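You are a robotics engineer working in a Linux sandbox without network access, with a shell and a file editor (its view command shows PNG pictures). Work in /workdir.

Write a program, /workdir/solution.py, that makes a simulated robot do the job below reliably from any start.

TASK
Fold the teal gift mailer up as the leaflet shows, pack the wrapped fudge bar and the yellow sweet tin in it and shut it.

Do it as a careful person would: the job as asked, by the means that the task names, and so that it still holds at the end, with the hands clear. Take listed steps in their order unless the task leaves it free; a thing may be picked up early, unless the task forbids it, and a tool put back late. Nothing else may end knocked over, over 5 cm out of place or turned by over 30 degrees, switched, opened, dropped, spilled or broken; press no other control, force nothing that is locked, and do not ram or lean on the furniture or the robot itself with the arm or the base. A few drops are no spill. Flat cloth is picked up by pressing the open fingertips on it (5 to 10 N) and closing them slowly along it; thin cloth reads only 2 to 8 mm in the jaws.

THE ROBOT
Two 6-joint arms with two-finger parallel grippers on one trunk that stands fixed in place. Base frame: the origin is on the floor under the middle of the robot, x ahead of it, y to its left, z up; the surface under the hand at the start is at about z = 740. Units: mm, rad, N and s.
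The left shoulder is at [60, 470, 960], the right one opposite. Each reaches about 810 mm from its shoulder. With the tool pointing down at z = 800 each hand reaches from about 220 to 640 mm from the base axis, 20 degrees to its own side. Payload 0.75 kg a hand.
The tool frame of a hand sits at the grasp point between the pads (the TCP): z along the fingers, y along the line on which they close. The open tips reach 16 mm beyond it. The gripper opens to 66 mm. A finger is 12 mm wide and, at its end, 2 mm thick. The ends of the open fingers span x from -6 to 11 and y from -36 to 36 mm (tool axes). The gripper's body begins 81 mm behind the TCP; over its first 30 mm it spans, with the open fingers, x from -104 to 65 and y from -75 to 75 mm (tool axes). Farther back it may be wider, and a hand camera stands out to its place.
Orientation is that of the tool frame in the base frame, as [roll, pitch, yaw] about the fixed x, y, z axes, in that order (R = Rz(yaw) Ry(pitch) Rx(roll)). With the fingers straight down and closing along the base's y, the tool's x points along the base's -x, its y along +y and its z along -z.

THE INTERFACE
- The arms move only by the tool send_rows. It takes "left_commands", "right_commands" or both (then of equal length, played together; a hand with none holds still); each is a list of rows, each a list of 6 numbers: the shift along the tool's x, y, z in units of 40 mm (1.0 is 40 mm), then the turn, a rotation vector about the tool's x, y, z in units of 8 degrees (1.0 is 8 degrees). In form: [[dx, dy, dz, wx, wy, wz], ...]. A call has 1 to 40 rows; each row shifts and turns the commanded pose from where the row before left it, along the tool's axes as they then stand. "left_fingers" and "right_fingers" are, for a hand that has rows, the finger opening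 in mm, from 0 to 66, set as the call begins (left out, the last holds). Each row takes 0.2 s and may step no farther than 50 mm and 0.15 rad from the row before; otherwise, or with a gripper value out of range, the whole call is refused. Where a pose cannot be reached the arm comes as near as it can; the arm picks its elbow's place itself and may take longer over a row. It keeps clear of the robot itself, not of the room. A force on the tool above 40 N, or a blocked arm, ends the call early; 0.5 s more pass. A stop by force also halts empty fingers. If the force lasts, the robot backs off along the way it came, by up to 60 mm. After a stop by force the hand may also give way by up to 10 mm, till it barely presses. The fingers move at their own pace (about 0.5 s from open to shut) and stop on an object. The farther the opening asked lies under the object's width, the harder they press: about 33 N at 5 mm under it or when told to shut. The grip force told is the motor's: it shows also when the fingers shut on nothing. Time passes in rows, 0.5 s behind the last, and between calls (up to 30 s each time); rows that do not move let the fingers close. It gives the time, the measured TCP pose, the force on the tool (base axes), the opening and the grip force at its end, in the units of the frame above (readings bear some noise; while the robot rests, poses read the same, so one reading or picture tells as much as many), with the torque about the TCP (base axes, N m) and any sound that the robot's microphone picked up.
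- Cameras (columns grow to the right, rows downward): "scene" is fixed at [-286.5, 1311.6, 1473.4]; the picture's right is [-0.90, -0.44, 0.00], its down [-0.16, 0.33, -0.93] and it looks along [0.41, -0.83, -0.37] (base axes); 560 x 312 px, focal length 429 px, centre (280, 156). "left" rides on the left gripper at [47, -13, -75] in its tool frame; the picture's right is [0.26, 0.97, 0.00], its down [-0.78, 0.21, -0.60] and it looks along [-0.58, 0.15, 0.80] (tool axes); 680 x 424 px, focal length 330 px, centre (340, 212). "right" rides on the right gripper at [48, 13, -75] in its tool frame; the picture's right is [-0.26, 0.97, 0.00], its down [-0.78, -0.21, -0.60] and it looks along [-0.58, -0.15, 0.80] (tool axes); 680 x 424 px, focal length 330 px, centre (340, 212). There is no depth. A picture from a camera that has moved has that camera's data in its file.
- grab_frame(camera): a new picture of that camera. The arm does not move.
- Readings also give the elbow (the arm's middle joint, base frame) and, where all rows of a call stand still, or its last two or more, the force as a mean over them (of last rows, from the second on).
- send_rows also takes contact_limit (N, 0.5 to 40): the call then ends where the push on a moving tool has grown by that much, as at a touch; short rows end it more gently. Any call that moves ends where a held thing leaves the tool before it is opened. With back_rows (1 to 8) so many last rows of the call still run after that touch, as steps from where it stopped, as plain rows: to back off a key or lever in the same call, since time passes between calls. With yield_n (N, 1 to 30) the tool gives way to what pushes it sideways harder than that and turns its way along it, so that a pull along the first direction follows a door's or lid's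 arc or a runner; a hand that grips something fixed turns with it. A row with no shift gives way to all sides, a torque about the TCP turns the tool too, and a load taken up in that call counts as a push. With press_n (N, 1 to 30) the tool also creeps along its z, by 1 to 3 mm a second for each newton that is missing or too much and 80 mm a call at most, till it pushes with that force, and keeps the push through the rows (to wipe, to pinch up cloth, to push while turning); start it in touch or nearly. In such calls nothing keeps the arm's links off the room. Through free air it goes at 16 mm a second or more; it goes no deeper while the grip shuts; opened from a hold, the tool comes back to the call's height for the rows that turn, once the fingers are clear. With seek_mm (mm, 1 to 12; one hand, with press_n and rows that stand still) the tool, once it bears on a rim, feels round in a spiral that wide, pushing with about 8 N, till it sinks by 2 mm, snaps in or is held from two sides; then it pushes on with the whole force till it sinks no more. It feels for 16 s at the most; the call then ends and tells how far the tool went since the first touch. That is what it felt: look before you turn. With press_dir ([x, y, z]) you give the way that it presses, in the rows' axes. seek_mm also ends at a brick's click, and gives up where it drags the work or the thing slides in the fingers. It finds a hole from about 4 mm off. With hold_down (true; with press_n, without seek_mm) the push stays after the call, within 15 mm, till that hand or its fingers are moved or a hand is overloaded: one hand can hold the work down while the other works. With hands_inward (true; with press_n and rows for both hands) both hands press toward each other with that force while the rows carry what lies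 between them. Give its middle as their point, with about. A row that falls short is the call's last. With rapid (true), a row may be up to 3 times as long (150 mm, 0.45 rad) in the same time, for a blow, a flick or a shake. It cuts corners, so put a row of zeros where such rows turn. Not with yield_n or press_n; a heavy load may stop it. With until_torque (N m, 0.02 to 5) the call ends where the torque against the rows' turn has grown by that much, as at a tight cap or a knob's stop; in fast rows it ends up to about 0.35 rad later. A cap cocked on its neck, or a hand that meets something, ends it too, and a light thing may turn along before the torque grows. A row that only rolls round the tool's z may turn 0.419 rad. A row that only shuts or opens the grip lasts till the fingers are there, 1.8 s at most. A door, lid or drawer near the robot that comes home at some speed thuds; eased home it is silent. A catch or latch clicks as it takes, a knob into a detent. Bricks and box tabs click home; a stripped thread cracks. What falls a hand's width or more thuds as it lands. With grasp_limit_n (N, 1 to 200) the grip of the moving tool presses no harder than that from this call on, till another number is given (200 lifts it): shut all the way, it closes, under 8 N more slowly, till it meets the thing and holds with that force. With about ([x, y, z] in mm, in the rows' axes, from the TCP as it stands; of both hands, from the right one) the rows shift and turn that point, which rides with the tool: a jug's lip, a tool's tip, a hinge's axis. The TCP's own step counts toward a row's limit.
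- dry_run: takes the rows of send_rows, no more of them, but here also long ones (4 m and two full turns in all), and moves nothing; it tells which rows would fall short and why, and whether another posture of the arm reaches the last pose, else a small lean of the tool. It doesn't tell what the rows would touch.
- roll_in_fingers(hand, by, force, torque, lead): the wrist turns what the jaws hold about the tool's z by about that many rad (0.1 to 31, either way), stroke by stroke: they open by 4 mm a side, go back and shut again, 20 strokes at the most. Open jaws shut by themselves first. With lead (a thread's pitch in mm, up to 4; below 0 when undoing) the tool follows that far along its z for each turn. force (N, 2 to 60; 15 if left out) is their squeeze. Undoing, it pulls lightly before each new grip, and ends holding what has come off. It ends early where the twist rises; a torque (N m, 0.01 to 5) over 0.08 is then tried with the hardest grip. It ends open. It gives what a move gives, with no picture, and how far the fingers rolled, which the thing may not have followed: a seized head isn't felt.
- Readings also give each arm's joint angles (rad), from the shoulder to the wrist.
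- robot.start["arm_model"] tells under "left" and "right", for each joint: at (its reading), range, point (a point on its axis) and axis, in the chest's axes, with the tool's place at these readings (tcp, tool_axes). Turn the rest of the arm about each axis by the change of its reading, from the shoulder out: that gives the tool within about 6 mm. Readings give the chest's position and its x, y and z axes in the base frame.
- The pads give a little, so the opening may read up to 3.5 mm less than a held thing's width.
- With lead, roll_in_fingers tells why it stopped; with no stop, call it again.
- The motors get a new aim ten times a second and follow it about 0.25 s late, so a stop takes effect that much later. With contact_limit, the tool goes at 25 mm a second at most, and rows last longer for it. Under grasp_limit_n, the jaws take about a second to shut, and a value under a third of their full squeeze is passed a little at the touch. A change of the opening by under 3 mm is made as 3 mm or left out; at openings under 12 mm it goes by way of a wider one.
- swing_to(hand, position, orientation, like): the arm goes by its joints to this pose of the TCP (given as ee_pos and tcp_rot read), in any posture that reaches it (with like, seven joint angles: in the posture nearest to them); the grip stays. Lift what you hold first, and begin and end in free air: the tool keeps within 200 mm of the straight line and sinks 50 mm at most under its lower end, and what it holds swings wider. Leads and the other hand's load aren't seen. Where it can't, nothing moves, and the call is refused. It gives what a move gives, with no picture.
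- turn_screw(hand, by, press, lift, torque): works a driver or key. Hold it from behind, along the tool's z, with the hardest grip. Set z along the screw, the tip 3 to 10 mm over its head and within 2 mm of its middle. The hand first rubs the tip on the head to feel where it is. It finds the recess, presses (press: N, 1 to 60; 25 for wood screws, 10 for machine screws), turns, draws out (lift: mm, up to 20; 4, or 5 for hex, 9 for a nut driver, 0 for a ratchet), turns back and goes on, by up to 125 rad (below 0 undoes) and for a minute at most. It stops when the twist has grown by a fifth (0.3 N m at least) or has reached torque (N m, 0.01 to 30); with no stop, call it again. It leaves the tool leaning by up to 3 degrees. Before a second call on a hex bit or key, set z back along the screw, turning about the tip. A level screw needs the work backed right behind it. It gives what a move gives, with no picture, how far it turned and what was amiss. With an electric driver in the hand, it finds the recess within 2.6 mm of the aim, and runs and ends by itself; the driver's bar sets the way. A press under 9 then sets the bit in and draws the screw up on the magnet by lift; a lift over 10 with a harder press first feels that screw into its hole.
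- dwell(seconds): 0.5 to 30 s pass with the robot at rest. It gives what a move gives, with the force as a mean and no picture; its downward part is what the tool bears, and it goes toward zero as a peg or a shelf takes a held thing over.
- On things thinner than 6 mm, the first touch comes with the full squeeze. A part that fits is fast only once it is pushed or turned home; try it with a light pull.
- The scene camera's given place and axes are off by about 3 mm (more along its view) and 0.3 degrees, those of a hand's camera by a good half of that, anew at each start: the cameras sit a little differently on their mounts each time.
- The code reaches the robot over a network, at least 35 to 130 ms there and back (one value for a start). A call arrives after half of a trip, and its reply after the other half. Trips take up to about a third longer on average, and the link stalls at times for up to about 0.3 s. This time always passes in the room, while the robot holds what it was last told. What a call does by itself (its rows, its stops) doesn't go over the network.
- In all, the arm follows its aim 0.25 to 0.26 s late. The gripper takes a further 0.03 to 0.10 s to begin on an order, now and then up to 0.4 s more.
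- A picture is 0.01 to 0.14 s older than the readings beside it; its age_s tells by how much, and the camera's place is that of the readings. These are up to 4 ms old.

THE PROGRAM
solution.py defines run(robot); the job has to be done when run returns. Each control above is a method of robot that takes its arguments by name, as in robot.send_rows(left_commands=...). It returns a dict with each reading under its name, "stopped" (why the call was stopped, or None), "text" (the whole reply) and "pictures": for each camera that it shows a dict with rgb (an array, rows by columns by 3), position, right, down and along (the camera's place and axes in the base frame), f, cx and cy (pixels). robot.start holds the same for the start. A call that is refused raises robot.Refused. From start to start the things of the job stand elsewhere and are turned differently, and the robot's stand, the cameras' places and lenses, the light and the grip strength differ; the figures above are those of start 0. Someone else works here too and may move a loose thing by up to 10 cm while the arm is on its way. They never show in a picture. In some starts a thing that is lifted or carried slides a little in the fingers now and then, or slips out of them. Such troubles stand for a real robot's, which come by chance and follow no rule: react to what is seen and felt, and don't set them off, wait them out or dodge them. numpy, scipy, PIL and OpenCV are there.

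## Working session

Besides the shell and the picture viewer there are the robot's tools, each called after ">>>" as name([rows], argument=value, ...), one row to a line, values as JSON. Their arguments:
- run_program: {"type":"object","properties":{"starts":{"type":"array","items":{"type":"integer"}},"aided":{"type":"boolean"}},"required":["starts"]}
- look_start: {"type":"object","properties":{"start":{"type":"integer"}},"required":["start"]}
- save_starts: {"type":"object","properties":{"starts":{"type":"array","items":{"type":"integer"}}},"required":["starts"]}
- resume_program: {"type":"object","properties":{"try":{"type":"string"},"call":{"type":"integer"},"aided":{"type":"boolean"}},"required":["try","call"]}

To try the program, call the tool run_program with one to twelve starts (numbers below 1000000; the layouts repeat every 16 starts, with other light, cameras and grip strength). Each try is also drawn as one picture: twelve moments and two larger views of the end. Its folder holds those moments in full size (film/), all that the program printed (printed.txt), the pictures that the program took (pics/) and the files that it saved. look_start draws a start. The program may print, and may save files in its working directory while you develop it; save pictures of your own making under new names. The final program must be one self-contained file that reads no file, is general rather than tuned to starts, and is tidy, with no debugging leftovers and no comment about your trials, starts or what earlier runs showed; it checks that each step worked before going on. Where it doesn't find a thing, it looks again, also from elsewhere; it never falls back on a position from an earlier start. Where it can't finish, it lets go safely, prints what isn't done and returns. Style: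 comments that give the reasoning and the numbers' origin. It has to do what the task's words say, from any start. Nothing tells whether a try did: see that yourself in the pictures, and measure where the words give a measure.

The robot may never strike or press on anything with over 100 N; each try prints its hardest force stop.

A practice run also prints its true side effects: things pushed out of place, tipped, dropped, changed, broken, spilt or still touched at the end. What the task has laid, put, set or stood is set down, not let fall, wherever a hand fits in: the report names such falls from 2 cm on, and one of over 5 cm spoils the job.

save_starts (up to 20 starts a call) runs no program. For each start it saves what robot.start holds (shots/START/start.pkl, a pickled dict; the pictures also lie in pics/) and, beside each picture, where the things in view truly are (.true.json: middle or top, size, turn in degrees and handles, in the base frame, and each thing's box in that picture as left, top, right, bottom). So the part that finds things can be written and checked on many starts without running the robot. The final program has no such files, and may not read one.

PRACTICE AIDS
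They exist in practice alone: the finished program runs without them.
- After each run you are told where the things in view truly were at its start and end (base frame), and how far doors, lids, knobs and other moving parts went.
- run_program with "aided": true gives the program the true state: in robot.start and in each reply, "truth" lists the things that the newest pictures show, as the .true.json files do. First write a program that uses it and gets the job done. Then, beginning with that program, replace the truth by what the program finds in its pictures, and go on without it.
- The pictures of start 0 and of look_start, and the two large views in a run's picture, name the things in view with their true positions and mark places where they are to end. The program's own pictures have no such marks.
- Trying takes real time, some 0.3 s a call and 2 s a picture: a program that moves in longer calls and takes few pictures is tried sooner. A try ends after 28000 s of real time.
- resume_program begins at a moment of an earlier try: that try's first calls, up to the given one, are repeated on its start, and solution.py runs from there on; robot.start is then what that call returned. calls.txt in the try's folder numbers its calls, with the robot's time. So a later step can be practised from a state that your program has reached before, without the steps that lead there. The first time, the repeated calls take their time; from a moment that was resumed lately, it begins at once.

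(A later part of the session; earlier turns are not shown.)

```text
truly, parts that move: teal gift mailer right back ear turns from 90 (shut) to 0 (open) degrees: 0 at the start, -29.8 to 158.8 on the way, 89.5 at the end; teal gift mailer back wall turns from 90 (shut) to 0 (open) degrees: -0 at the start, -0 to 149.2 on the way, 91.2 at the end; teal gift mailer right outer wall turns from 90 (shut) to 0 (open) degrees: -0 at the start, -0 to 90.4 on the way, 89.5 at the end; teal gift mailer right lid wing turns from 90 (shut) to 0 (open) degrees: 0 at the start, 0 to 172 on the way, 92.3 at the end; teal gift mailer right wall top turns from 90 (shut) to 0 (open) degrees: 0 at the start, -0.1 to 96.3 on the way, 90.8 at the end; teal gift mailer lid turns from 90 (shut) to 0 (open) degrees: -0 at the start, -57.6 to 91.4 on the way, 91.4 at the end; teal gift mailer left lid wing turns from 90 (shut) to 0 (open) degrees: 0 at the start, -10.8 to 172 on the way, 91.1 at the end; teal gift mailer right inner wall turns from 90 (shut) to 0 (open) degrees: 0 at the start, -0.1 to 122.5 on the way, 88.5 at the end
The mailer is folded, packed and shut.

start 115: the program ran to its end; ended at 208 s after 138 calls; force stops 0; side effects: none; picture: runs/089_start115/film.png
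truly, at the start (base frame, mm): teal gift mailer middle [379.0, -180.0, 741.0], turned -81.0 degrees; wrapped fudge bar middle [359.0, 131.0, 749.0], turned -33.0 degrees; teal gift mailer inside top [382.0, -179.0, 743.0], turned -81.0 degrees; yellow sweet tin middle [540.0, 78.0, 749.0], turned 23.0 degrees; teal gift mailer right wall top middle [403.0, -331.0, 741.0], turned to 0.0 degrees (shut 90.0, open 0.0); teal gift mailer right back ear middle [477.0, -274.0, 741.0], turned to 0.0 degrees (shut 90.0, open 0.0); teal gift mailer right inner wall middle [408.0, -364.0, 741.0], turned to 0.0 degrees (shut 90.0, open 0.0); teal gift mailer right outer wall middle [397.0, -298.0, 741.0], turned to -0.0 degrees (shut 90.0, open 0.0); teal gift mailer right lid wing middle [559.0, -252.0, 741.0], turned to 0.0 degrees (shut 90.0, open 0.0); teal gift mailer left inner wall middle [349.0, 4.0, 741.0], turned to 0.0 degrees (shut 90.0, open 0.0); teal gift mailer right front ear middle [314.0, -300.0, 741.0], turned to -0.0 degrees (shut 90.0, open 0.0); teal gift mailer left wall top middle [354.0, -29.0, 741.0], turned to 0.0 degrees (shut 90.0, open 0.0); teal gift mailer back wall middle [462.0, -167.0, 741.0], turned to -0.0 degrees (shut 90.0, open 0.0); teal gift mailer left outer wall middle [360.0, -63.0, 741.0], turned to -0.0 degrees (shut 90.0, open 0.0); teal gift mailer lid middle [543.0, -154.0, 741.0], turned to -0.0 degrees (shut 90.0, open 0.0); teal gift mailer left back ear middle [443.0, -60.0, 741.0], turned to 0.0 degrees (shut 90.0, open 0.0)
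truly, at the end (base frame, mm): teal gift mailer middle [379.0, -180.0, 741.0], turned -81.0 degrees; wrapped fudge bar middle [290.0, 331.0, 749.0], turned 1.0 degrees; teal gift mailer inside top [382.0, -179.0, 743.0], turned -81.0 degrees; yellow sweet tin middle [553.0, 19.0, 749.0], turned 24.0 degrees; teal gift mailer right front ear middle [314.0, -300.0, 741.0], turned to -0.0 degrees (shut 90.0, open 0.0); teal gift mailer right inner wall middle [408.0, -364.0, 741.0], turned to 0.0 degrees (shut 90.0, open 0.0); teal gift mailer right wall top middle [403.0, -331.0, 741.0], turned to 0.0 degrees (shut 90.0, open 0.0); teal gift mailer right outer wall middle [397.0, -298.0, 741.0], turned to -0.0 degrees (shut 90.0, open 0.0); teal gift mailer front wall middle [296.0, -193.0, 741.0], turned to 0.0 degrees (shut 90.0, open 0.0); teal gift mailer right back ear middle [477.0, -274.0, 741.0], turned to 0.0 degrees (shut 90.0, open 0.0); teal gift mailer left inner wall middle [349.0, 4.0, 741.0], turned to 0.0 degrees (shut 90.0, open 0.0); teal gift mailer left wall top middle [354.0, -29.0, 741.0], turned to 0.0 degrees (shut 90.0, open 0.0); teal gift mailer back wall middle [462.0, -167.0, 741.0], turned to -0.0 degrees (shut 90.0, open 0.0); teal gift mailer right lid wing middle [559.0, -252.0, 741.0], turned to 0.0 degrees (shut 90.0, open 0.0); teal gift mailer left front ear middle [280.0, -86.0, 741.0], turned to -0.0 degrees (shut 90.0, open 0.0); leaflet middle [605.0, -574.0, 873.0], turned -90.0 degrees
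truly, parts that move: teal gift mailer right wall top turns from 90 (shut) to 0 (open) degrees: 0 at the start, 0 to 0 on the way, 0 at the end; teal gift mailer right back ear turns from 90 (shut) to 0 (open) degrees: 0 at the start, 0 to 0 on the way, 0 at the end; teal gift mailer right inner wall turns from 90 (shut) to 0 (open) degrees: 0 at the start, 0 to 0 on the way, 0 at the end; teal gift mailer right outer wall turns from 90 (shut) to 0 (open) degrees: -0 at the start, -0 to -0 on the way, -0 at the end; teal gift mailer right lid wing turns from 90 (shut) to 0 (open) degrees: 0 at the start, 0 to 0 on the way, 0 at the end; teal gift mailer left inner wall turns from 90 (shut) to 0 (open) degrees: 0 at the start, 0 to 0 on the way, 0 at the end; teal gift mailer right front ear turns from 90 (shut) to 0 (open) degrees: -0 at the start, -0 to -0 on the way, -0 at the end; teal gift mailer left wall top turns from 90 (shut) to 0 (open) degrees: 0 at the start, 0 to 0 on the way, 0 at the end
Stopped, as the table could not be cleared. Not done: making room; front and back wall; ears; side walls; packing; shutting the lid.

start 116: the program ran to its end; ended at 1131 s after 512 calls; force stops 0; side effects: none; picture: runs/089_start116/film.png
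truly, at the start (base frame, mm): teal gift mailer middle [272.0, -151.0, 741.0], turned -93.0 degrees; wrapped fudge bar middle [307.0, 142.0, 749.0], turned 5.0 degrees; teal gift mailer inside top [276.0, -151.0, 743.0], turned -93.0 degrees; yellow sweet tin middle [496.0, 116.0, 749.0], turned 43.0 degrees; teal gift mailer left inner wall middle [281.0, 35.0, 741.0], turned to 0.0 degrees (shut 90.0, open 0.0); teal gift mailer left wall top middle [279.0, 2.0, 741.0], turned to 0.0 degrees (shut 90.0, open 0.0); teal gift mailer back wall middle [356.0, -155.0, 741.0], turned to -0.0 degrees (shut 90.0, open 0.0); teal gift mailer lid middle [438.0, -159.0, 741.0], turned to -0.0 degrees (shut 90.0, open 0.0); teal gift mailer left outer wall middle [278.0, -32.0, 741.0], turned to -0.0 degrees (shut 90.0, open 0.0); teal gift mailer left back ear middle [360.0, -47.0, 741.0], turned to 0.0 degrees (shut 90.0, open 0.0); teal gift mailer right back ear middle [349.0, -263.0, 741.0], turned to 0.0 degrees (shut 90.0, open 0.0); teal gift mailer right lid wing middle [433.0, -259.0, 741.0], turned to 0.0 degrees (shut 90.0, open 0.0); teal gift mailer right outer wall middle [266.0, -270.0, 741.0], turned to -0.0 degrees (shut 90.0, open 0.0); teal gift mailer left lid wing middle [443.0, -60.0, 741.0], turned to 0.0 degrees (shut 90.0, open 0.0); teal gift mailer tuck flap middle [516.0, -163.0, 741.0], turned to -0.0 degrees (shut 90.0, open 0.0); teal gift mailer right wall top middle [264.0, -304.0, 741.0], turned to 0.0 degrees (shut 90.0, open 0.0)
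truly, at the end (base frame, mm): teal gift mailer left wall top middle [375.0, 188.0, 803.0], turned to 88.2 degrees (shut 90.0, open 0.0); teal gift mailer left lid wing middle [376.0, 179.0, 778.0], turned to 90.8 degrees (shut 90.0, open 0.0); teal gift mailer lid middle [371.0, 103.0, 800.0], turned to 91.3 degrees (shut 90.0, open 0.0); teal gift mailer left outer wall middle [375.0, 191.0, 772.0], turned to 89.5 degrees (shut 90.0, open 0.0); teal gift mailer left inner wall middle [375.0, 184.0, 773.0], turned to 91.2 degrees (shut 90.0, open 0.0); teal gift mailer front wall middle [317.0, 105.0, 772.0], turned to 89.2 degrees (shut 90.0, open 0.0); teal gift mailer tuck flap middle [320.0, 105.0, 771.0], turned to 88.2 degrees (shut 90.0, open 0.0); teal gift mailer back wall middle [424.0, 100.0, 772.0], turned to 91.2 degrees (shut 90.0, open 0.0); teal gift mailer right wall top middle [367.0, 18.0, 802.0], turned to 93.6 degrees (shut 90.0, open 0.0); teal gift mailer right lid wing middle [369.0, 27.0, 778.0], turned to 92.5 degrees (shut 90.0, open 0.0); teal gift mailer right inner wall middle [367.0, 22.0, 772.0], turned to 85.7 degrees (shut 90.0, open 0.0); teal gift mailer right outer wall middle [367.0, 14.0, 772.0], turned to 89.6 degrees (shut 90.0, open 0.0); leaflet middle [578.0, -569.0, 873.0], turned -85.0 degrees
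truly, parts that move: teal gift mailer left inner wall turns from 90 (shut) to 0 (open) degrees: 0 at the start, 0 to 112.9 on the way, 91.2 at the end; teal gift mailer left wall top turns from 90 (shut) to 0 (open) degrees: 0 at the start, -0.1 to 99.7 on the way, 88.2 at the end; teal gift mailer back wall turns from 90 (shut) to 0 (open) degrees: -0 at the start, -0 to 151 on the way, 91.2 at the end; teal gift mailer lid turns from 90 (shut) to 0 (open) degrees: -0 at the start, -57.8 to 91.4 on the way, 91.3 at the end; teal gift mailer left outer wall turns from 90 (shut) to 0 (open) degrees: -0 at the start, -0 to 90.4 on the way, 89.5 at the end; teal gift mailer left back ear turns from 90 (shut) to 0 (open) degrees: 0 at the start, -36.1 to 155.4 on the way, 89.5 at the end; teal gift mailer right back ear turns from 90 (shut) to 0 (open) degrees: 0 at the start, -36.1 to 155.7 on the way, 89.5 at the end; teal gift mailer right lid wing turns from 90 (shut) to 0 (open) degrees: 0 at the start, 0 to 172 on the way, 92.5 at the end
The mailer is folded, packed and shut.

start 117: the program ran to its end; ended at 1119 s after 497 calls; force stops 0; side effects: none; picture: runs/089_start117/film.png
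truly, at the start (base frame, mm): teal gift mailer middle [304.0, -176.0, 741.0], turned -82.0 degrees; wrapped fudge bar middle [360.0, 157.0, 749.0], turned -10.0 degrees; teal gift mailer inside top [308.0, -176.0, 743.0], turned -82.0 degrees; yellow sweet tin middle [486.0, 172.0, 749.0], turned 43.0 degrees; teal gift mailer back wall middle [387.0, -165.0, 741.0], turned to -0.0 degrees (shut 90.0, open 0.0); teal gift mailer front wall middle [221.0, -187.0, 741.0], turned to 0.0 degrees (shut 90.0, open 0.0); teal gift mailer left outer wall middle [288.0, -59.0, 741.0], turned to -0.0 degrees (shut 90.0, open 0.0); teal gift mailer left inner wall middle [279.0, 8.0, 741.0], turned to 0.0 degrees (shut 90.0, open 0.0); teal gift mailer right outer wall middle [319.0, -294.0, 741.0], turned to -0.0 degrees (shut 90.0, open 0.0); teal gift mailer left back ear middle [371.0, -58.0, 741.0], turned to 0.0 degrees (shut 90.0, open 0.0); teal gift mailer left front ear middle [208.0, -80.0, 741.0], turned to -0.0 degrees (shut 90.0, open 0.0); teal gift mailer right back ear middle [400.0, -273.0, 741.0], turned to 0.0 degrees (shut 90.0, open 0.0); teal gift mailer left wall top middle [284.0, -25.0, 741.0], turned to 0.0 degrees (shut 90.0, open 0.0); teal gift mailer right front ear middle [236.0, -295.0, 741.0], turned to -0.0 degrees (shut 90.0, open 0.0); teal gift mailer right wall top middle [324.0, -328.0, 741.0], turned to 0.0 degrees (shut 90.0, open 0.0); teal gift mailer lid middle [469.0, -155.0, 741.0], turned to -0.0 degrees (shut 90.0, open 0.0)
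truly, at the end (base frame, mm): teal gift mailer left wall top middle [381.0, 182.0, 803.0], turned to 88.2 degrees (shut 90.0, open 0.0); teal gift mailer left lid wing middle [382.0, 173.0, 778.0], turned to 91.6 degrees (shut 90.0, open 0.0); teal gift mailer lid middle [379.0, 97.0, 800.0], turned to 91.3 degrees (shut 90.0, open 0.0); teal gift mailer left outer wall middle [381.0, 185.0, 772.0], turned to 89.5 degrees (shut 90.0, open 0.0); teal gift mailer left inner wall middle [381.0, 178.0, 773.0], turned to 91.1 degrees (shut 90.0, open 0.0); teal gift mailer front wall middle [325.0, 98.0, 772.0], turned to 89.2 degrees (shut 90.0, open 0.0); teal gift mailer tuck flap middle [328.0, 98.0, 771.0], turned to 88.3 degrees (shut 90.0, open 0.0); teal gift mailer back wall middle [431.0, 95.0, 772.0], turned to 91.2 degrees (shut 90.0, open 0.0); teal gift mailer right wall top middle [376.0, 12.0, 802.0], turned to 93.6 degrees (shut 90.0, open 0.0); teal gift mailer right lid wing middle [377.0, 20.0, 778.0], turned to 90.8 degrees (shut 90.0, open 0.0); teal gift mailer right inner wall middle [376.0, 16.0, 772.0], turned to 85.7 degrees (shut 90.0, open 0.0); teal gift mailer right outer wall middle [376.0, 8.0, 772.0], turned to 89.6 degrees (shut 90.0, open 0.0); leaflet middle [587.0, -600.0, 873.0], turned -94.0 degrees
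truly, parts that move: teal gift mailer back wall turns from 90 (shut) to 0 (open) degrees: -0 at the start, -0 to 151.1 on the way, 91.2 at the end; teal gift mailer front wall turns from 90 (shut) to 0 (open) degrees: 0 at the start, 0 to 151.4 on the way, 89.2 at the end; teal gift mailer left outer wall turns from 90 (shut) to 0 (open) degrees: -0 at the start, -0 to 90.4 on the way, 89.5 at the end; teal gift mailer left inner wall turns from 90 (shut) to 0 (open) degrees: 0 at the start, -0.1 to 114.3 on the way, 91.1 at the end; teal gift mailer right outer wall turns from 90 (shut) to 0 (open) degrees: -0 at the start, -0 to 90.4 on the way, 89.6 at the end; teal gift mailer left back ear turns from 90 (shut) to 0 (open) degrees: 0 at the start, -36.9 to 154.5 on the way, 89.5 at the end; teal gift mailer left front ear turns from 90 (shut) to 0 (open) degrees: -0 at the start, -45.8 to 158.6 on the way, 89.5 at the end; teal gift mailer right back ear turns from 90 (shut) to 0 (open) degrees: 0 at the start, -36.9 to 154.5 on the way, 89.5 at the end
The mailer is folded, packed and shut.

start 118: the program ran to its end; ended at 1294 s after 560 calls; force stops 0; side effects: none; picture: runs/089_start118/film.png
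truly, at the start (base frame, mm): teal gift mailer middle [368.0, -170.0, 741.0], turned -88.0 degrees; wrapped fudge bar middle [337.0, 178.0, 749.0], turned -28.0 degrees; teal gift mailer inside top [372.0, -170.0, 743.0], turned -88.0 degrees; yellow sweet tin middle [469.0, 84.0, 749.0], turned 2.0 degrees; teal gift mailer left inner wall middle [363.0, 16.0, 741.0], turned to 0.0 degrees (shut 90.0, open 0.0); teal gift mailer left wall top middle [364.0, -18.0, 741.0], turned to 0.0 degrees (shut 90.0, open 0.0); teal gift mailer left outer wall middle [365.0, -51.0, 741.0], turned to -0.0 degrees (shut 90.0, open 0.0); teal gift mailer left back ear middle [448.0, -60.0, 741.0], turned to 0.0 degrees (shut 90.0, open 0.0); teal gift mailer left front ear middle [283.0, -64.0, 741.0], turned to -0.0 degrees (shut 90.0, open 0.0); teal gift mailer right outer wall middle [372.0, -289.0, 741.0], turned to -0.0 degrees (shut 90.0, open 0.0); teal gift mailer front wall middle [285.0, -173.0, 741.0], turned to 0.0 degrees (shut 90.0, open 0.0); teal gift mailer right front ear middle [289.0, -281.0, 741.0], turned to -0.0 degrees (shut 90.0, open 0.0); teal gift mailer back wall middle [453.0, -168.0, 741.0], turned to -0.0 degrees (shut 90.0, open 0.0); teal gift mailer left lid wing middle [532.0, -67.0, 741.0], turned to 0.0 degrees (shut 90.0, open 0.0); teal gift mailer right wall top middle [373.0, -323.0, 741.0], turned to 0.0 degrees (shut 90.0, open 0.0); teal gift mailer right back ear middle [454.0, -277.0, 741.0], turned to 0.0 degrees (shut 90.0, open 0.0)
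truly, at the end (base frame, mm): teal gift mailer left wall top middle [372.0, 188.0, 802.0], turned to 92.3 degrees (shut 90.0, open 0.0); teal gift mailer left lid wing middle [372.0, 179.0, 778.0], turned to 91.3 degrees (shut 90.0, open 0.0); teal gift mailer lid middle [369.0, 103.0, 800.0], turned to 91.4 degrees (shut 90.0, open 0.0); teal gift mailer left outer wall middle [372.0, 191.0, 772.0], turned to 89.6 degrees (shut 90.0, open 0.0); teal gift mailer left inner wall middle [371.0, 184.0, 772.0], turned to 87.0 degrees (shut 90.0, open 0.0); teal gift mailer front wall middle [315.0, 105.0, 772.0], turned to 89.2 degrees (shut 90.0, open 0.0); teal gift mailer tuck flap middle [318.0, 105.0, 771.0], turned to 88.2 degrees (shut 90.0, open 0.0); teal gift mailer back wall middle [421.0, 101.0, 772.0], turned to 91.2 degrees (shut 90.0, open 0.0); teal gift mailer right wall top middle [365.0, 18.0, 802.0], turned to 94.4 degrees (shut 90.0, open 0.0); teal gift mailer right inner wall middle [365.0, 22.0, 772.0], turned to 84.9 degrees (shut 90.0, open 0.0); leaflet middle [525.0, -539.0, 873.0], turned -96.0 degrees; teal gift mailer right outer wall middle [365.0, 14.0, 772.0], turned to 89.6 degrees (shut 90.0, open 0.0)
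truly, parts that move: teal gift mailer left inner wall turns from 90 (shut) to 0 (open) degrees: 0 at the start, 0 to 113.5 on the way, 87 at the end; teal gift mailer left wall top turns from 90 (shut) to 0 (open) degrees: 0 at the start, -0.5 to 99.6 on the way, 92.3 at the end; teal gift mailer left outer wall turns from 90 (shut) to 0 (open) degrees: -0 at the start, -0.2 to 90.4 on the way, 89.6 at the end; teal gift mailer left back ear turns from 90 (shut) to 0 (open) degrees: 0 at the start, -40.1 to 163.3 on the way, 89.5 at the end; teal gift mailer left front ear turns from 90 (shut) to 0 (open) degrees: -0 at the start, -48 to 154.5 on the way, 89.5 at the end; teal gift mailer right outer wall turns from 90 (shut) to 0 (open) degrees: -0 at the start, -0 to 90.4 on the way, 89.6 at the end; teal gift mailer front wall turns from 90 (shut) to 0 (open) degrees: 0 at the start, 0 to 152 on the way, 89.2 at the end; teal gift mailer right front ear turns from 90 (shut) to 0 (open) degrees: -0 at the start, -48 to 158.6 on the way, 89.5 at the end
The mailer is folded, packed and shut.

start 119: the program ran to its end; ended at 1121 s after 489 calls; force stops 0; side effects: none; picture: runs/089_start119/film.png
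truly, at the start (base frame, mm): teal gift mailer middle [349.0, -185.0, 741.0], turned -93.0 degrees; wrapped fudge bar middle [279.0, 118.0, 749.0], turned 13.0 degrees; teal gift mailer inside top [353.0, -185.0, 743.0], turned -93.0 degrees; yellow sweet tin middle [489.0, 167.0, 749.0], turned 29.0 degrees; teal gift mailer right back ear middle [425.0, -298.0, 741.0], turned to 0.0 degrees (shut 90.0, open 0.0); teal gift mailer right outer wall middle [342.0, -304.0, 741.0], turned to -0.0 degrees (shut 90.0, open 0.0); teal gift mailer back wall middle [433.0, -190.0, 741.0], turned to -0.0 degrees (shut 90.0, open 0.0); teal gift mailer left inner wall middle [360.0, 1.0, 741.0], turned to 0.0 degrees (shut 90.0, open 0.0); teal gift mailer right wall top middle [340.0, -338.0, 741.0], turned to 0.0 degrees (shut 90.0, open 0.0); teal gift mailer left wall top middle [358.0, -33.0, 741.0], turned to 0.0 degrees (shut 90.0, open 0.0); teal gift mailer right front ear middle [260.0, -289.0, 741.0], turned to -0.0 degrees (shut 90.0, open 0.0); teal gift mailer right inner wall middle [338.0, -371.0, 741.0], turned to 0.0 degrees (shut 90.0, open 0.0); teal gift mailer front wall middle [266.0, -180.0, 741.0], turned to 0.0 degrees (shut 90.0, open 0.0); teal gift mailer right lid wing middle [510.0, -294.0, 741.0], turned to 0.0 degrees (shut 90.0, open 0.0); teal gift mailer lid middle [516.0, -195.0, 741.0], turned to -0.0 degrees (shut 90.0, open 0.0); teal gift mailer left outer wall middle [356.0, -66.0, 741.0], turned to -0.0 degrees (shut 90.0, open 0.0)
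truly, at the end (base frame, mm): teal gift mailer left wall top middle [371.0, 190.0, 802.0], turned to 92.3 degrees (shut 90.0, open 0.0); teal gift mailer lid middle [365.0, 105.0, 800.0], turned to 91.4 degrees (shut 90.0, open 0.0); teal gift mailer left lid wing middle [371.0, 181.0, 778.0], turned to 90.8 degrees (shut 90.0, open 0.0); teal gift mailer left outer wall middle [371.0, 193.0, 772.0], turned to 89.6 degrees (shut 90.0, open 0.0); teal gift mailer left inner wall middle [370.0, 186.0, 772.0], turned to 87.0 degrees (shut 90.0, open 0.0); teal gift mailer front wall middle [311.0, 109.0, 772.0], turned to 89.2 degrees (shut 90.0, open 0.0); teal gift mailer tuck flap middle [314.0, 109.0, 771.0], turned to 88.2 degrees (shut 90.0, open 0.0); teal gift mailer right wall top middle [359.0, 20.0, 802.0], turned to 93.5 degrees (shut 90.0, open 0.0); teal gift mailer back wall middle [417.0, 101.0, 772.0], turned to 91.2 degrees (shut 90.0, open 0.0); teal gift mailer right lid wing middle [360.0, 29.0, 778.0], turned to 92.5 degrees (shut 90.0, open 0.0); teal gift mailer right inner wall middle [359.0, 24.0, 772.0], turned to 85.8 degrees (shut 90.0, open 0.0); teal gift mailer right outer wall middle [358.0, 17.0, 772.0], turned to 89.6 degrees (shut 90.0, open 0.0); leaflet middle [533.0, -555.0, 873.0], turned -96.0 degrees
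truly, parts that move: teal gift mailer right back ear turns from 90 (shut) to 0 (open) degrees: 0 at the start, -39.5 to 157.9 on the way, 89.5 at the end; teal gift mailer right outer wall turns from 90 (shut) to 0 (open) degrees: -0 at the start, -0 to 90.4 on the way, 89.6 at the end; teal gift mailer back wall turns from 90 (shut) to 0 (open) degrees: -0 at the start, -0 to 151.8 on the way, 91.2 at the end; teal gift mailer left inner wall turns from 90 (shut) to 0 (open) degrees: 0 at the start, 0 to 111.5 on the way, 87 at the end; teal gift mailer right wall top turns from 90 (shut) to 0 (open) degrees: 0 at the start, 0 to 99.3 on the way, 93.5 at the end; teal gift mailer left wall top turns from 90 (shut) to 0 (open) degrees: 0 at the start, -0.4 to 99.7 on the way, 92.3 at the end; teal gift mailer right front ear turns from 90 (shut) to 0 (open) degrees: -0 at the start, -49.4 to 157.3 on the way, 89.5 at the end; teal gift mailer right inner wall turns from 90 (shut) to 0 (open) degrees: 0 at the start, -0.1 to 120.1 on the way, 85.8 at the end
The mailer is folded, packed and shut.

start 120: the program ran to its end; ended at 1115 s after 480 calls; force stops 0; side effects: none; picture: runs/089_start120/film.png
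truly, at the start (base frame, mm): teal gift mailer middle [327.0, -101.0, 741.0], turned -84.0 degrees; wrapped fudge bar middle [305.0, 221.0, 749.0], turned -18.0 degrees; teal gift mailer inside top [331.0, -100.0, 743.0], turned -84.0 degrees; yellow sweet tin middle [497.0, 180.0, 749.0], turned -5.0 degrees; teal gift mailer right outer wall middle [339.0, -219.0, 741.0], turned to -0.0 degrees (shut 90.0, open 0.0); teal gift mailer front wall middle [244.0, -109.0, 741.0], turned to 0.0 degrees (shut 90.0, open 0.0); teal gift mailer right front ear middle [256.0, -217.0, 741.0], turned to -0.0 degrees (shut 90.0, open 0.0); teal gift mailer right wall top middle [343.0, -253.0, 741.0], turned to 0.0 degrees (shut 90.0, open 0.0); teal gift mailer back wall middle [411.0, -92.0, 741.0], turned to -0.0 degrees (shut 90.0, open 0.0); teal gift mailer right back ear middle [420.0, -200.0, 741.0], turned to 0.0 degrees (shut 90.0, open 0.0); teal gift mailer right inner wall middle [346.0, -286.0, 741.0], turned to 0.0 degrees (shut 90.0, open 0.0); teal gift mailer left outer wall middle [315.0, 18.0, 741.0], turned to -0.0 degrees (shut 90.0, open 0.0); teal gift mailer left back ear middle [399.0, 16.0, 741.0], turned to 0.0 degrees (shut 90.0, open 0.0); teal gift mailer lid middle [493.0, -84.0, 741.0], turned to -0.0 degrees (shut 90.0, open 0.0); teal gift mailer right lid wing middle [503.0, -183.0, 741.0], turned to 0.0 degrees (shut 90.0, open 0.0); teal gift mailer left wall top middle [312.0, 51.0, 741.0], turned to 0.0 degrees (shut 90.0, open 0.0)
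truly, at the end (base frame, mm): teal gift mailer left wall top middle [371.0, 194.0, 803.0], turned to 87.6 degrees (shut 90.0, open 0.0); teal gift mailer lid middle [369.0, 109.0, 800.0], turned to 91.3 degrees (shut 90.0, open 0.0); teal gift mailer left lid wing middle [371.0, 185.0, 778.0], turned to 92.2 degrees (shut 90.0, open 0.0); teal gift mailer left outer wall middle [371.0, 197.0, 772.0], turned to 89.5 degrees (shut 90.0, open 0.0); teal gift mailer left inner wall middle [370.0, 190.0, 773.0], turned to 91.7 degrees (shut 90.0, open 0.0); teal gift mailer front wall middle [315.0, 110.0, 772.0], turned to 89.2 degrees (shut 90.0, open 0.0); teal gift mailer tuck flap middle [318.0, 110.0, 771.0], turned to 88.2 degrees (shut 90.0, open 0.0); teal gift mailer back wall middle [421.0, 107.0, 772.0], turned to 91.2 degrees (shut 90.0, open 0.0); teal gift mailer right wall top middle [366.0, 23.0, 802.0], turned to 93.4 degrees (shut 90.0, open 0.0); teal gift mailer right lid wing middle [368.0, 32.0, 778.0], turned to 92.0 degrees (shut 90.0, open 0.0); teal gift mailer right inner wall middle [367.0, 27.0, 772.0], turned to 85.9 degrees (shut 90.0, open 0.0); teal gift mailer right outer wall middle [366.0, 20.0, 772.0], turned to 89.6 degrees (shut 90.0, open 0.0); leaflet middle [532.0, -599.0, 873.0], turned -78.0 degrees
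truly, parts that move: teal gift mailer right outer wall turns from 90 (shut) to 0 (open) degrees: -0 at the start, -0 to 90.4 on the way, 89.6 at the end; teal gift mailer front wall turns from 90 (shut) to 0 (open) degrees: 0 at the start, 0 to 149.5 on the way, 89.2 at the end; teal gift mailer right front ear turns from 90 (shut) to 0 (open) degrees: -0 at the start, -38.5 to 152.8 on the way, 89.5 at the end; teal gift mailer right wall top turns from 90 (shut) to 0 (open) degrees: 0 at the start, 0 to 98.9 on the way, 93.4 at the end; teal gift mailer back wall turns from 90 (shut) to 0 (open) degrees: -0 at the start, -0 to 150.4 on the way, 91.2 at the end; teal gift mailer right back ear turns from 90 (shut) to 0 (open) degrees: 0 at the start, -34.3 to 156.2 on the way, 89.5 at the end; teal gift mailer right inner wall turns from 90 (shut) to 0 (open) degrees: 0 at the start, -0.1 to 119.7 on the way, 85.9 at the end; teal gift mailer left outer wall turns from 90 (shut) to 0 (open) degrees: -0 at the start, -0 to 90.4 on the way, 89.5 at the end
The mailer is folded, packed and shut.

start 121: the program ran to its end; ended at 1132 s after 497 calls; force stops 0; side effects: none; picture: runs/089_start121/film.png
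truly, at the start (base frame, mm): teal gift mailer middle [316.0, -120.0, 741.0], turned -73.0 degrees; wrapped fudge bar middle [336.0, 177.0, 749.0], turned 16.0 degrees; teal gift mailer inside top [320.0, -119.0, 743.0], turned -73.0 degrees; yellow sweet tin middle [525.0, 184.0, 749.0], turned 1.0 degrees; teal gift mailer front wall middle [236.0, -145.0, 741.0], turned to 0.0 degrees (shut 90.0, open 0.0); teal gift mailer right outer wall middle [351.0, -234.0, 741.0], turned to -0.0 degrees (shut 90.0, open 0.0); teal gift mailer back wall middle [396.0, -96.0, 741.0], turned to -0.0 degrees (shut 90.0, open 0.0); teal gift mailer right front ear middle [269.0, -248.0, 741.0], turned to -0.0 degrees (shut 90.0, open 0.0); teal gift mailer right back ear middle [427.0, -200.0, 741.0], turned to 0.0 degrees (shut 90.0, open 0.0); teal gift mailer right wall top middle [361.0, -266.0, 741.0], turned to 0.0 degrees (shut 90.0, open 0.0); teal gift mailer left outer wall middle [281.0, -6.0, 741.0], turned to -0.0 degrees (shut 90.0, open 0.0); teal gift mailer right inner wall middle [370.0, -298.0, 741.0], turned to 0.0 degrees (shut 90.0, open 0.0); teal gift mailer left front ear middle [205.0, -41.0, 741.0], turned to -0.0 degrees (shut 90.0, open 0.0); teal gift mailer left back ear middle [363.0, 8.0, 741.0], turned to 0.0 degrees (shut 90.0, open 0.0); teal gift mailer lid middle [475.0, -71.0, 741.0], turned to -0.0 degrees (shut 90.0, open 0.0); teal gift mailer left wall top middle [271.0, 26.0, 741.0], turned to 0.0 degrees (shut 90.0, open 0.0)
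truly, at the end (base frame, mm): teal gift mailer middle [384.0, 104.0, 741.0], turned -90.0 degrees; teal gift mailer left wall top middle [384.0, 189.0, 803.0], turned to 87.5 degrees (shut 90.0, open 0.0); teal gift mailer left lid wing middle [385.0, 181.0, 778.0], turned to 91.6 degrees (shut 90.0, open 0.0); teal gift mailer lid middle [384.0, 104.0, 800.0], turned to 91.3 degrees (shut 90.0, open 0.0); teal gift mailer left outer wall middle [384.0, 193.0, 772.0], turned to 89.5 degrees (shut 90.0, open 0.0); teal gift mailer left inner wall middle [384.0, 186.0, 773.0], turned to 91.8 degrees (shut 90.0, open 0.0); teal gift mailer front wall middle [330.0, 105.0, 772.0], turned to 89.2 degrees (shut 90.0, open 0.0); teal gift mailer tuck flap middle [333.0, 105.0, 771.0], turned to 88.3 degrees (shut 90.0, open 0.0); teal gift mailer back wall middle [436.0, 104.0, 772.0], turned to 91.2 degrees (shut 90.0, open 0.0); teal gift mailer right wall top middle [383.0, 19.0, 802.0], turned to 94.9 degrees (shut 90.0, open 0.0); teal gift mailer right inner wall middle [383.0, 22.0, 772.0], turned to 85.4 degrees (shut 90.0, open 0.0); teal gift mailer right outer wall middle [383.0, 16.0, 772.0], turned to 89.6 degrees (shut 90.0, open 0.0); leaflet middle [621.0, -547.0, 873.0], turned -98.0 degrees
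truly, parts that move: teal gift mailer front wall turns from 90 (shut) to 0 (open) degrees: 0 at the start, 0 to 151 on the way, 89.2 at the end; teal gift mailer right outer wall turns from 90 (shut) to 0 (open) degrees: -0 at the start, -0 to 90.4 on the way, 89.6 at the end; teal gift mailer back wall turns from 90 (shut) to 0 (open) degrees: -0 at the start, -0 to 152.4 on the way, 91.2 at the end; teal gift mailer right front ear turns from 90 (shut) to 0 (open) degrees: -0 at the start, -44.7 to 151.5 on the way, 89.5 at the end; teal gift mailer right back ear turns from 90 (shut) to 0 (open) degrees: 0 at the start, -41.2 to 161.2 on the way, 89.5 at the end; teal gift mailer right wall top turns from 90 (shut) to 0 (open) degrees: 0 at the start, -0.1 to 99.4 on the way, 94.9 at the end; teal gift mailer left outer wall turns from 90 (shut) to 0 (open) degrees: -0 at the start, -0.1 to 90.4 on the way, 89.5 at the end; teal gift mailer right inner wall turns from 90 (shut) to 0 (open) degrees: 0 at the start, -0.1 to 116.3 on the way, 85.4 at the end
The mailer is folded, packed and shut.

start 122: the program ran to its end; ended at 1155 s after 530 calls; force stops 1, the hardest at 40 N; side effects: none; picture: runs/089_start122/film.png
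truly, at the start (base frame, mm): teal gift mailer middle [269.0, -87.0, 741.0], turned -93.0 degrees; wrapped fudge bar middle [333.0, 211.0, 749.0], turned 22.0 degrees; teal gift mailer inside top [273.0, -87.0, 743.0], turned -93.0 degrees; yellow sweet tin middle [429.0, 111.0, 749.0], turned 6.0 degrees; teal gift mailer left inner wall middle [277.0, 99.0, 741.0], turned to 0.0 degrees (shut 90.0, open 0.0); teal gift mailer left wall top middle [276.0, 66.0, 741.0], turned to 0.0 degrees (shut 90.0, open 0.0); teal gift mailer left outer wall middle [274.0, 32.0, 741.0], turned to -0.0 degrees (shut 90.0, open 0.0); teal gift mailer left back ear middle [356.0, 18.0, 741.0], turned to 0.0 degrees (shut 90.0, open 0.0); teal gift mailer left lid wing middle [440.0, 5.0, 741.0], turned to 0.0 degrees (shut 90.0, open 0.0); teal gift mailer right back ear middle [347.0, -199.0, 741.0], turned to 0.0 degrees (shut 90.0, open 0.0); teal gift mailer back wall middle [353.0, -91.0, 741.0], turned to -0.0 degrees (shut 90.0, open 0.0); teal gift mailer right outer wall middle [264.0, -206.0, 741.0], turned to -0.0 degrees (shut 90.0, open 0.0); teal gift mailer right wall top middle [262.0, -239.0, 741.0], turned to 0.0 degrees (shut 90.0, open 0.0); teal gift mailer right lid wing middle [431.0, -193.0, 741.0], turned to 0.0 degrees (shut 90.0, open 0.0); teal gift mailer lid middle [435.0, -94.0, 741.0], turned to -0.0 degrees (shut 90.0, open 0.0); teal gift mailer right inner wall middle [261.0, -273.0, 741.0], turned to 0.0 degrees (shut 90.0, open 0.0)
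truly, at the end (base frame, mm): teal gift mailer left wall top middle [374.0, 181.0, 803.0], turned to 87.1 degrees (shut 90.0, open 0.0); teal gift mailer left front ear middle [344.0, 183.0, 771.0], turned to 89.5 degrees (shut 90.0, open 0.0); teal gift mailer left lid wing middle [375.0, 172.0, 778.0], turned to 90.8 degrees (shut 90.0, open 0.0); teal gift mailer lid middle [369.0, 96.0, 800.0], turned to 91.4 degrees (shut 90.0, open 0.0); teal gift mailer left outer wall middle [374.0, 184.0, 772.0], turned to 89.6 degrees (shut 90.0, open 0.0); teal gift mailer left inner wall middle [374.0, 177.0, 773.0], turned to 92.3 degrees (shut 90.0, open 0.0); teal gift mailer front wall middle [315.0, 99.0, 772.0], turned to 89.2 degrees (shut 90.0, open 0.0); teal gift mailer tuck flap middle [318.0, 99.0, 771.0], turned to 88.2 degrees (shut 90.0, open 0.0); teal gift mailer back wall middle [422.0, 93.0, 772.0], turned to 91.2 degrees (shut 90.0, open 0.0); teal gift mailer right wall top middle [364.0, 11.0, 802.0], turned to 93.7 degrees (shut 90.0, open 0.0); teal gift mailer right lid wing middle [365.0, 19.0, 778.0], turned to 91.0 degrees (shut 90.0, open 0.0); teal gift mailer right inner wall middle [364.0, 14.0, 772.0], turned to 85.6 degrees (shut 90.0, open 0.0); teal gift mailer right outer wall middle [364.0, 7.0, 772.0], turned to 89.6 degrees (shut 90.0, open 0.0); leaflet middle [579.0, -583.0, 873.0], turned -79.0 degrees
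truly, parts that move: teal gift mailer left inner wall turns from 90 (shut) to 0 (open) degrees: 0 at the start, 0 to 117.5 on the way, 92.3 at the end; teal gift mailer left wall top turns from 90 (shut) to 0 (open) degrees: 0 at the start, -0.1 to 99.6 on the way, 87.1 at the end; teal gift mailer left outer wall turns from 90 (shut) to 0 (open) degrees: -0 at the start, -0 to 90.4 on the way, 89.6 at the end; teal gift mailer left back ear turns from 90 (shut) to 0 (open) degrees: 0 at the start, -33.8 to 158.2 on the way, 89.5 at the end; teal gift mailer left lid wing turns from 90 (shut) to 0 (open) degrees: 0 at the start, -7.3 to 172 on the way, 90.8 at the end; teal gift mailer right back ear turns from 90 (shut) to 0 (open) degrees: 0 at the start, -33.8 to 159.7 on the way, 89.5 at the end; teal gift mailer back wall turns from 90 (shut) to 0 (open) degrees: -0 at the start, -0 to 150.5 on the way, 91.2 at the end; teal gift mailer right outer wall turns from 90 (shut) to 0 (open) degrees: -0 at the start, -0 to 90.4 on the way, 89.6 at the end
The mailer is folded, packed and shut.

start 123: the program ran to its end; ended at 1215 s after 562 calls; force stops 0; side effects: none; picture: runs/089_start123/film.png
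truly, at the start (base frame, mm): teal gift mailer middle [287.0, -144.0, 741.0], turned -103.0 degrees; wrapped fudge bar middle [329.0, 167.0, 749.0], turned 12.0 degrees; teal gift mailer inside top [291.0, -145.0, 743.0], turned -103.0 degrees; yellow sweet tin middle [569.0, 105.0, 749.0], turned -5.0 degrees; teal gift mailer back wall middle [369.0, -164.0, 741.0], turned to -0.0 degrees (shut 90.0, open 0.0); teal gift mailer right back ear middle [342.0, -269.0, 741.0], turned to 0.0 degrees (shut 90.0, open 0.0); teal gift mailer lid middle [449.0, -183.0, 741.0], turned to -0.0 degrees (shut 90.0, open 0.0); teal gift mailer right lid wing middle [426.0, -280.0, 741.0], turned to 0.0 degrees (shut 90.0, open 0.0); teal gift mailer right outer wall middle [259.0, -260.0, 741.0], turned to -0.0 degrees (shut 90.0, open 0.0); teal gift mailer left back ear middle [392.0, -58.0, 741.0], turned to 0.0 degrees (shut 90.0, open 0.0); teal gift mailer right wall top middle [251.0, -293.0, 741.0], turned to 0.0 degrees (shut 90.0, open 0.0); teal gift mailer left lid wing middle [472.0, -86.0, 741.0], turned to 0.0 degrees (shut 90.0, open 0.0); teal gift mailer tuck flap middle [525.0, -201.0, 741.0], turned to -0.0 degrees (shut 90.0, open 0.0); teal gift mailer right inner wall middle [244.0, -325.0, 741.0], turned to 0.0 degrees (shut 90.0, open 0.0); teal gift mailer front wall middle [205.0, -125.0, 741.0], turned to -0.0 degrees (shut 90.0, open 0.0); teal gift mailer left outer wall middle [314.0, -29.0, 741.0], turned to -0.0 degrees (shut 90.0, open 0.0)
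truly, at the end (base frame, mm): teal gift mailer middle [359.0, 101.0, 741.0], turned -93.0 degrees; teal gift mailer left wall top middle [364.0, 186.0, 803.0], turned to 87.7 degrees (shut 90.0, open 0.0); teal gift mailer lid middle [359.0, 101.0, 800.0], turned to 91.3 degrees (shut 90.0, open 0.0); teal gift mailer left outer wall middle [364.0, 190.0, 772.0], turned to 89.5 degrees (shut 90.0, open 0.0); teal gift mailer left inner wall middle [363.0, 183.0, 773.0], turned to 91.6 degrees (shut 90.0, open 0.0); teal gift mailer front wall middle [305.0, 104.0, 772.0], turned to 89.2 degrees (shut 90.0, open 0.0); teal gift mailer tuck flap middle [308.0, 104.0, 771.0], turned to 88.2 degrees (shut 90.0, open 0.0); teal gift mailer back wall middle [411.0, 98.0, 772.0], turned to 91.2 degrees (shut 90.0, open 0.0); teal gift mailer right wall top middle [354.0, 16.0, 802.0], turned to 93.7 degrees (shut 90.0, open 0.0); teal gift mailer right lid wing middle [355.0, 25.0, 778.0], turned to 90.8 degrees (shut 90.0, open 0.0); teal gift mailer right inner wall middle [354.0, 20.0, 772.0], turned to 85.6 degrees (shut 90.0, open 0.0); teal gift mailer right outer wall middle [354.0, 13.0, 772.0], turned to 89.6 degrees (shut 90.0, open 0.0); leaflet middle [540.0, -551.0, 873.0], turned -101.0 degrees
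truly, parts that move: teal gift mailer back wall turns from 90 (shut) to 0 (open) degrees: -0 at the start, -0 to 152.5 on the way, 91.2 at the end; teal gift mailer right back ear turns from 90 (shut) to 0 (open) degrees: 0 at the start, -41.2 to 156.6 on the way, 89.5 at the end; teal gift mailer lid turns from 90 (shut) to 0 (open) degrees: -0 at the start, -56.3 to 91.4 on the way, 91.3 at the end; teal gift mailer right lid wing turns from 90 (shut) to 0 (open) degrees: 0 at the start, 0 to 172 on the way, 90.8 at the end; teal gift mailer right outer wall turns from 90 (shut) to 0 (open) degrees: -0 at the start, -0 to 90.4 on the way, 89.6 at the end; teal gift mailer left back ear turns from 90 (shut) to 0 (open) degrees: 0 at the start, -41.2 to 155.8 on the way, 89.5 at the end; teal gift mailer right wall top turns from 90 (shut) to 0 (open) degrees: 0 at the start, 0 to 99.1 on the way, 93.7 at the end; teal gift mailer left lid wing turns from 90 (shut) to 0 (open) degrees: 0 at the start, -12.7 to 172 on the way, 90.8 at the end
The mailer is folded, packed and shut.
```

```bash
cd /workdir; ls runs/089_start115 runs/089_start115/pics; cat runs/089_start115/printed.txt; cat runs/089_start115/calls.txt | cut -c1-170 | tail -110
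```

```text
runs/089_start115:
calls.txt
film
film.png
pics
printed.txt
solution.py

runs/089_start115/pics:
000_left.json
000_left.png
000_right.json
000_right.png
000_scene.json
000_scene.png
003_right.json
003_right.png
006_right.json
006_right.png
008_right.json
008_right.png
011_right.json
011_right.png
013_right.json
013_right.png
016_right.json
016_right.png
018_right.json
018_right.png
021_right.json
021_right.png
025_left.json
025_left.png
027_left.json
027_left.png
030_left.json
030_left.png
032_left.json
032_left.png
036_left.json
036_left.png
038_left.json
038_left.png
041_left.json
041_left.png
045_left.json
045_left.png
048_left.json
048_left.png
050_left.json
050_left.png
052_left.json
052_left.png
063_left.json
063_left.png
065_left.json
065_left.png
068_left.json
068_left.png
083_left.json
083_left.png
085_left.json
085_left.png
097_left.json
097_left.png
106_left.json
106_left.png
115_left.json
115_left.png
124_left.json
124_left.png
133_left.json
133_left.png
142_left.json
142_left.png
150_left.json
150_left.png
Stopped, as the table could not be cleared. Not done: making room; front and back wall; ears; side walls; packing; shutting the lid.
29 62.2 s grab_frame
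30 65.5 s send_rows
31 65.6 s grab_frame
32 68.9 s send_rows
33 68.9 s grab_frame
34 74.2 s send_rows
35 78.4 s send_rows
36 78.5 s grab_frame
37 80.6 s send_rows
38 80.7 s grab_frame
39 82.8 s send_rows
40 82.9 s grab_frame
41 85.4 s send_rows
42 85.5 s grab_frame
43 88.0 s send_rows
44 91.3 s send_rows
45 93.9 s send_rows
46 95.7 s send_rows
47 97.0 s send_rows
48 98.2 s send_rows
49 101.2 s send_rows
50 101.2 s grab_frame
51 104.4 s send_rows
52 104.5 s grab_frame
53 107.5 s send_rows
54 107.6 s grab_frame
55 110.1 s send_rows
56 110.9 s send_rows
57 111.6 s send_rows
58 112.4 s send_rows
59 118.8 s send_rows
60 119.5 s send_rows
61 120.7 s send_rows
62 122.6 s send_rows
63 123.3 s send_rows
64 124.3 s send_rows
65 125.3 s send_rows
66 128.2 s send_rows
67 128.2 s grab_frame
68 131.5 s send_rows
69 131.6 s grab_frame
70 134.1 s send_rows
71 137.5 s send_rows
72 138.3 s send_rows
73 139.4 s send_rows
74 141.2 s send_rows
75 142.0 s send_rows
76 143.0 s send_rows
77 143.9 s send_rows
78 146.8 s send_rows
79 146.8 s grab_frame
80 148.1 s send_rows
81 149.1 s send_rows
82 150.9 s send_rows
83 151.6 s send_rows
84 152.6 s send_rows
85 153.6 s send_rows
86 155.4 s send_rows
87 155.4 s grab_frame
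88 156.8 s send_rows
89 157.7 s send_rows
90 159.1 s send_rows
91 159.8 s send_rows
92 160.9 s send_rows
93 161.9 s send_rows
94 163.6 s send_rows
95 163.6 s grab_frame
96 164.9 s send_rows
97 165.9 s send_rows
98 167.4 s send_rows
99 168.1 s send_rows
100 169.1 s send_rows
101 170.1 s send_rows
102 171.7 s send_rows
103 171.7 s grab_frame
104 173.1 s send_rows
105 174.1 s send_rows
106 175.5 s send_rows
107 176.2 s send_rows
108 177.2 s send_rows
109 178.2 s send_rows
110 179.8 s send_rows
111 179.8 s grab_frame
112 181.2 s send_rows
113 182.1 s send_rows
114 183.5 s send_rows
115 184.2 s send_rows
116 185.2 s send_rows
117 186.2 s send_rows
118 187.8 s send_rows
119 187.8 s grab_frame
120 189.2 s send_rows
121 190.2 s send_rows
122 191.5 s send_rows
123 192.3 s send_rows
124 193.3 s send_rows
125 194.2 s send_rows
126 195.9 s send_rows
127 196.0 s grab_frame
128 197.3 s send_rows
129 198.3 s send_rows
130 199.6 s send_rows
131 200.4 s send_rows
132 201.4 s send_rows
133 202.1 s send_rows
134 203.1 s send_rows
135 203.9 s send_rows
136 204.8 s send_rows
137 207.1 s send_rows
138 208.0 s send_rows
```

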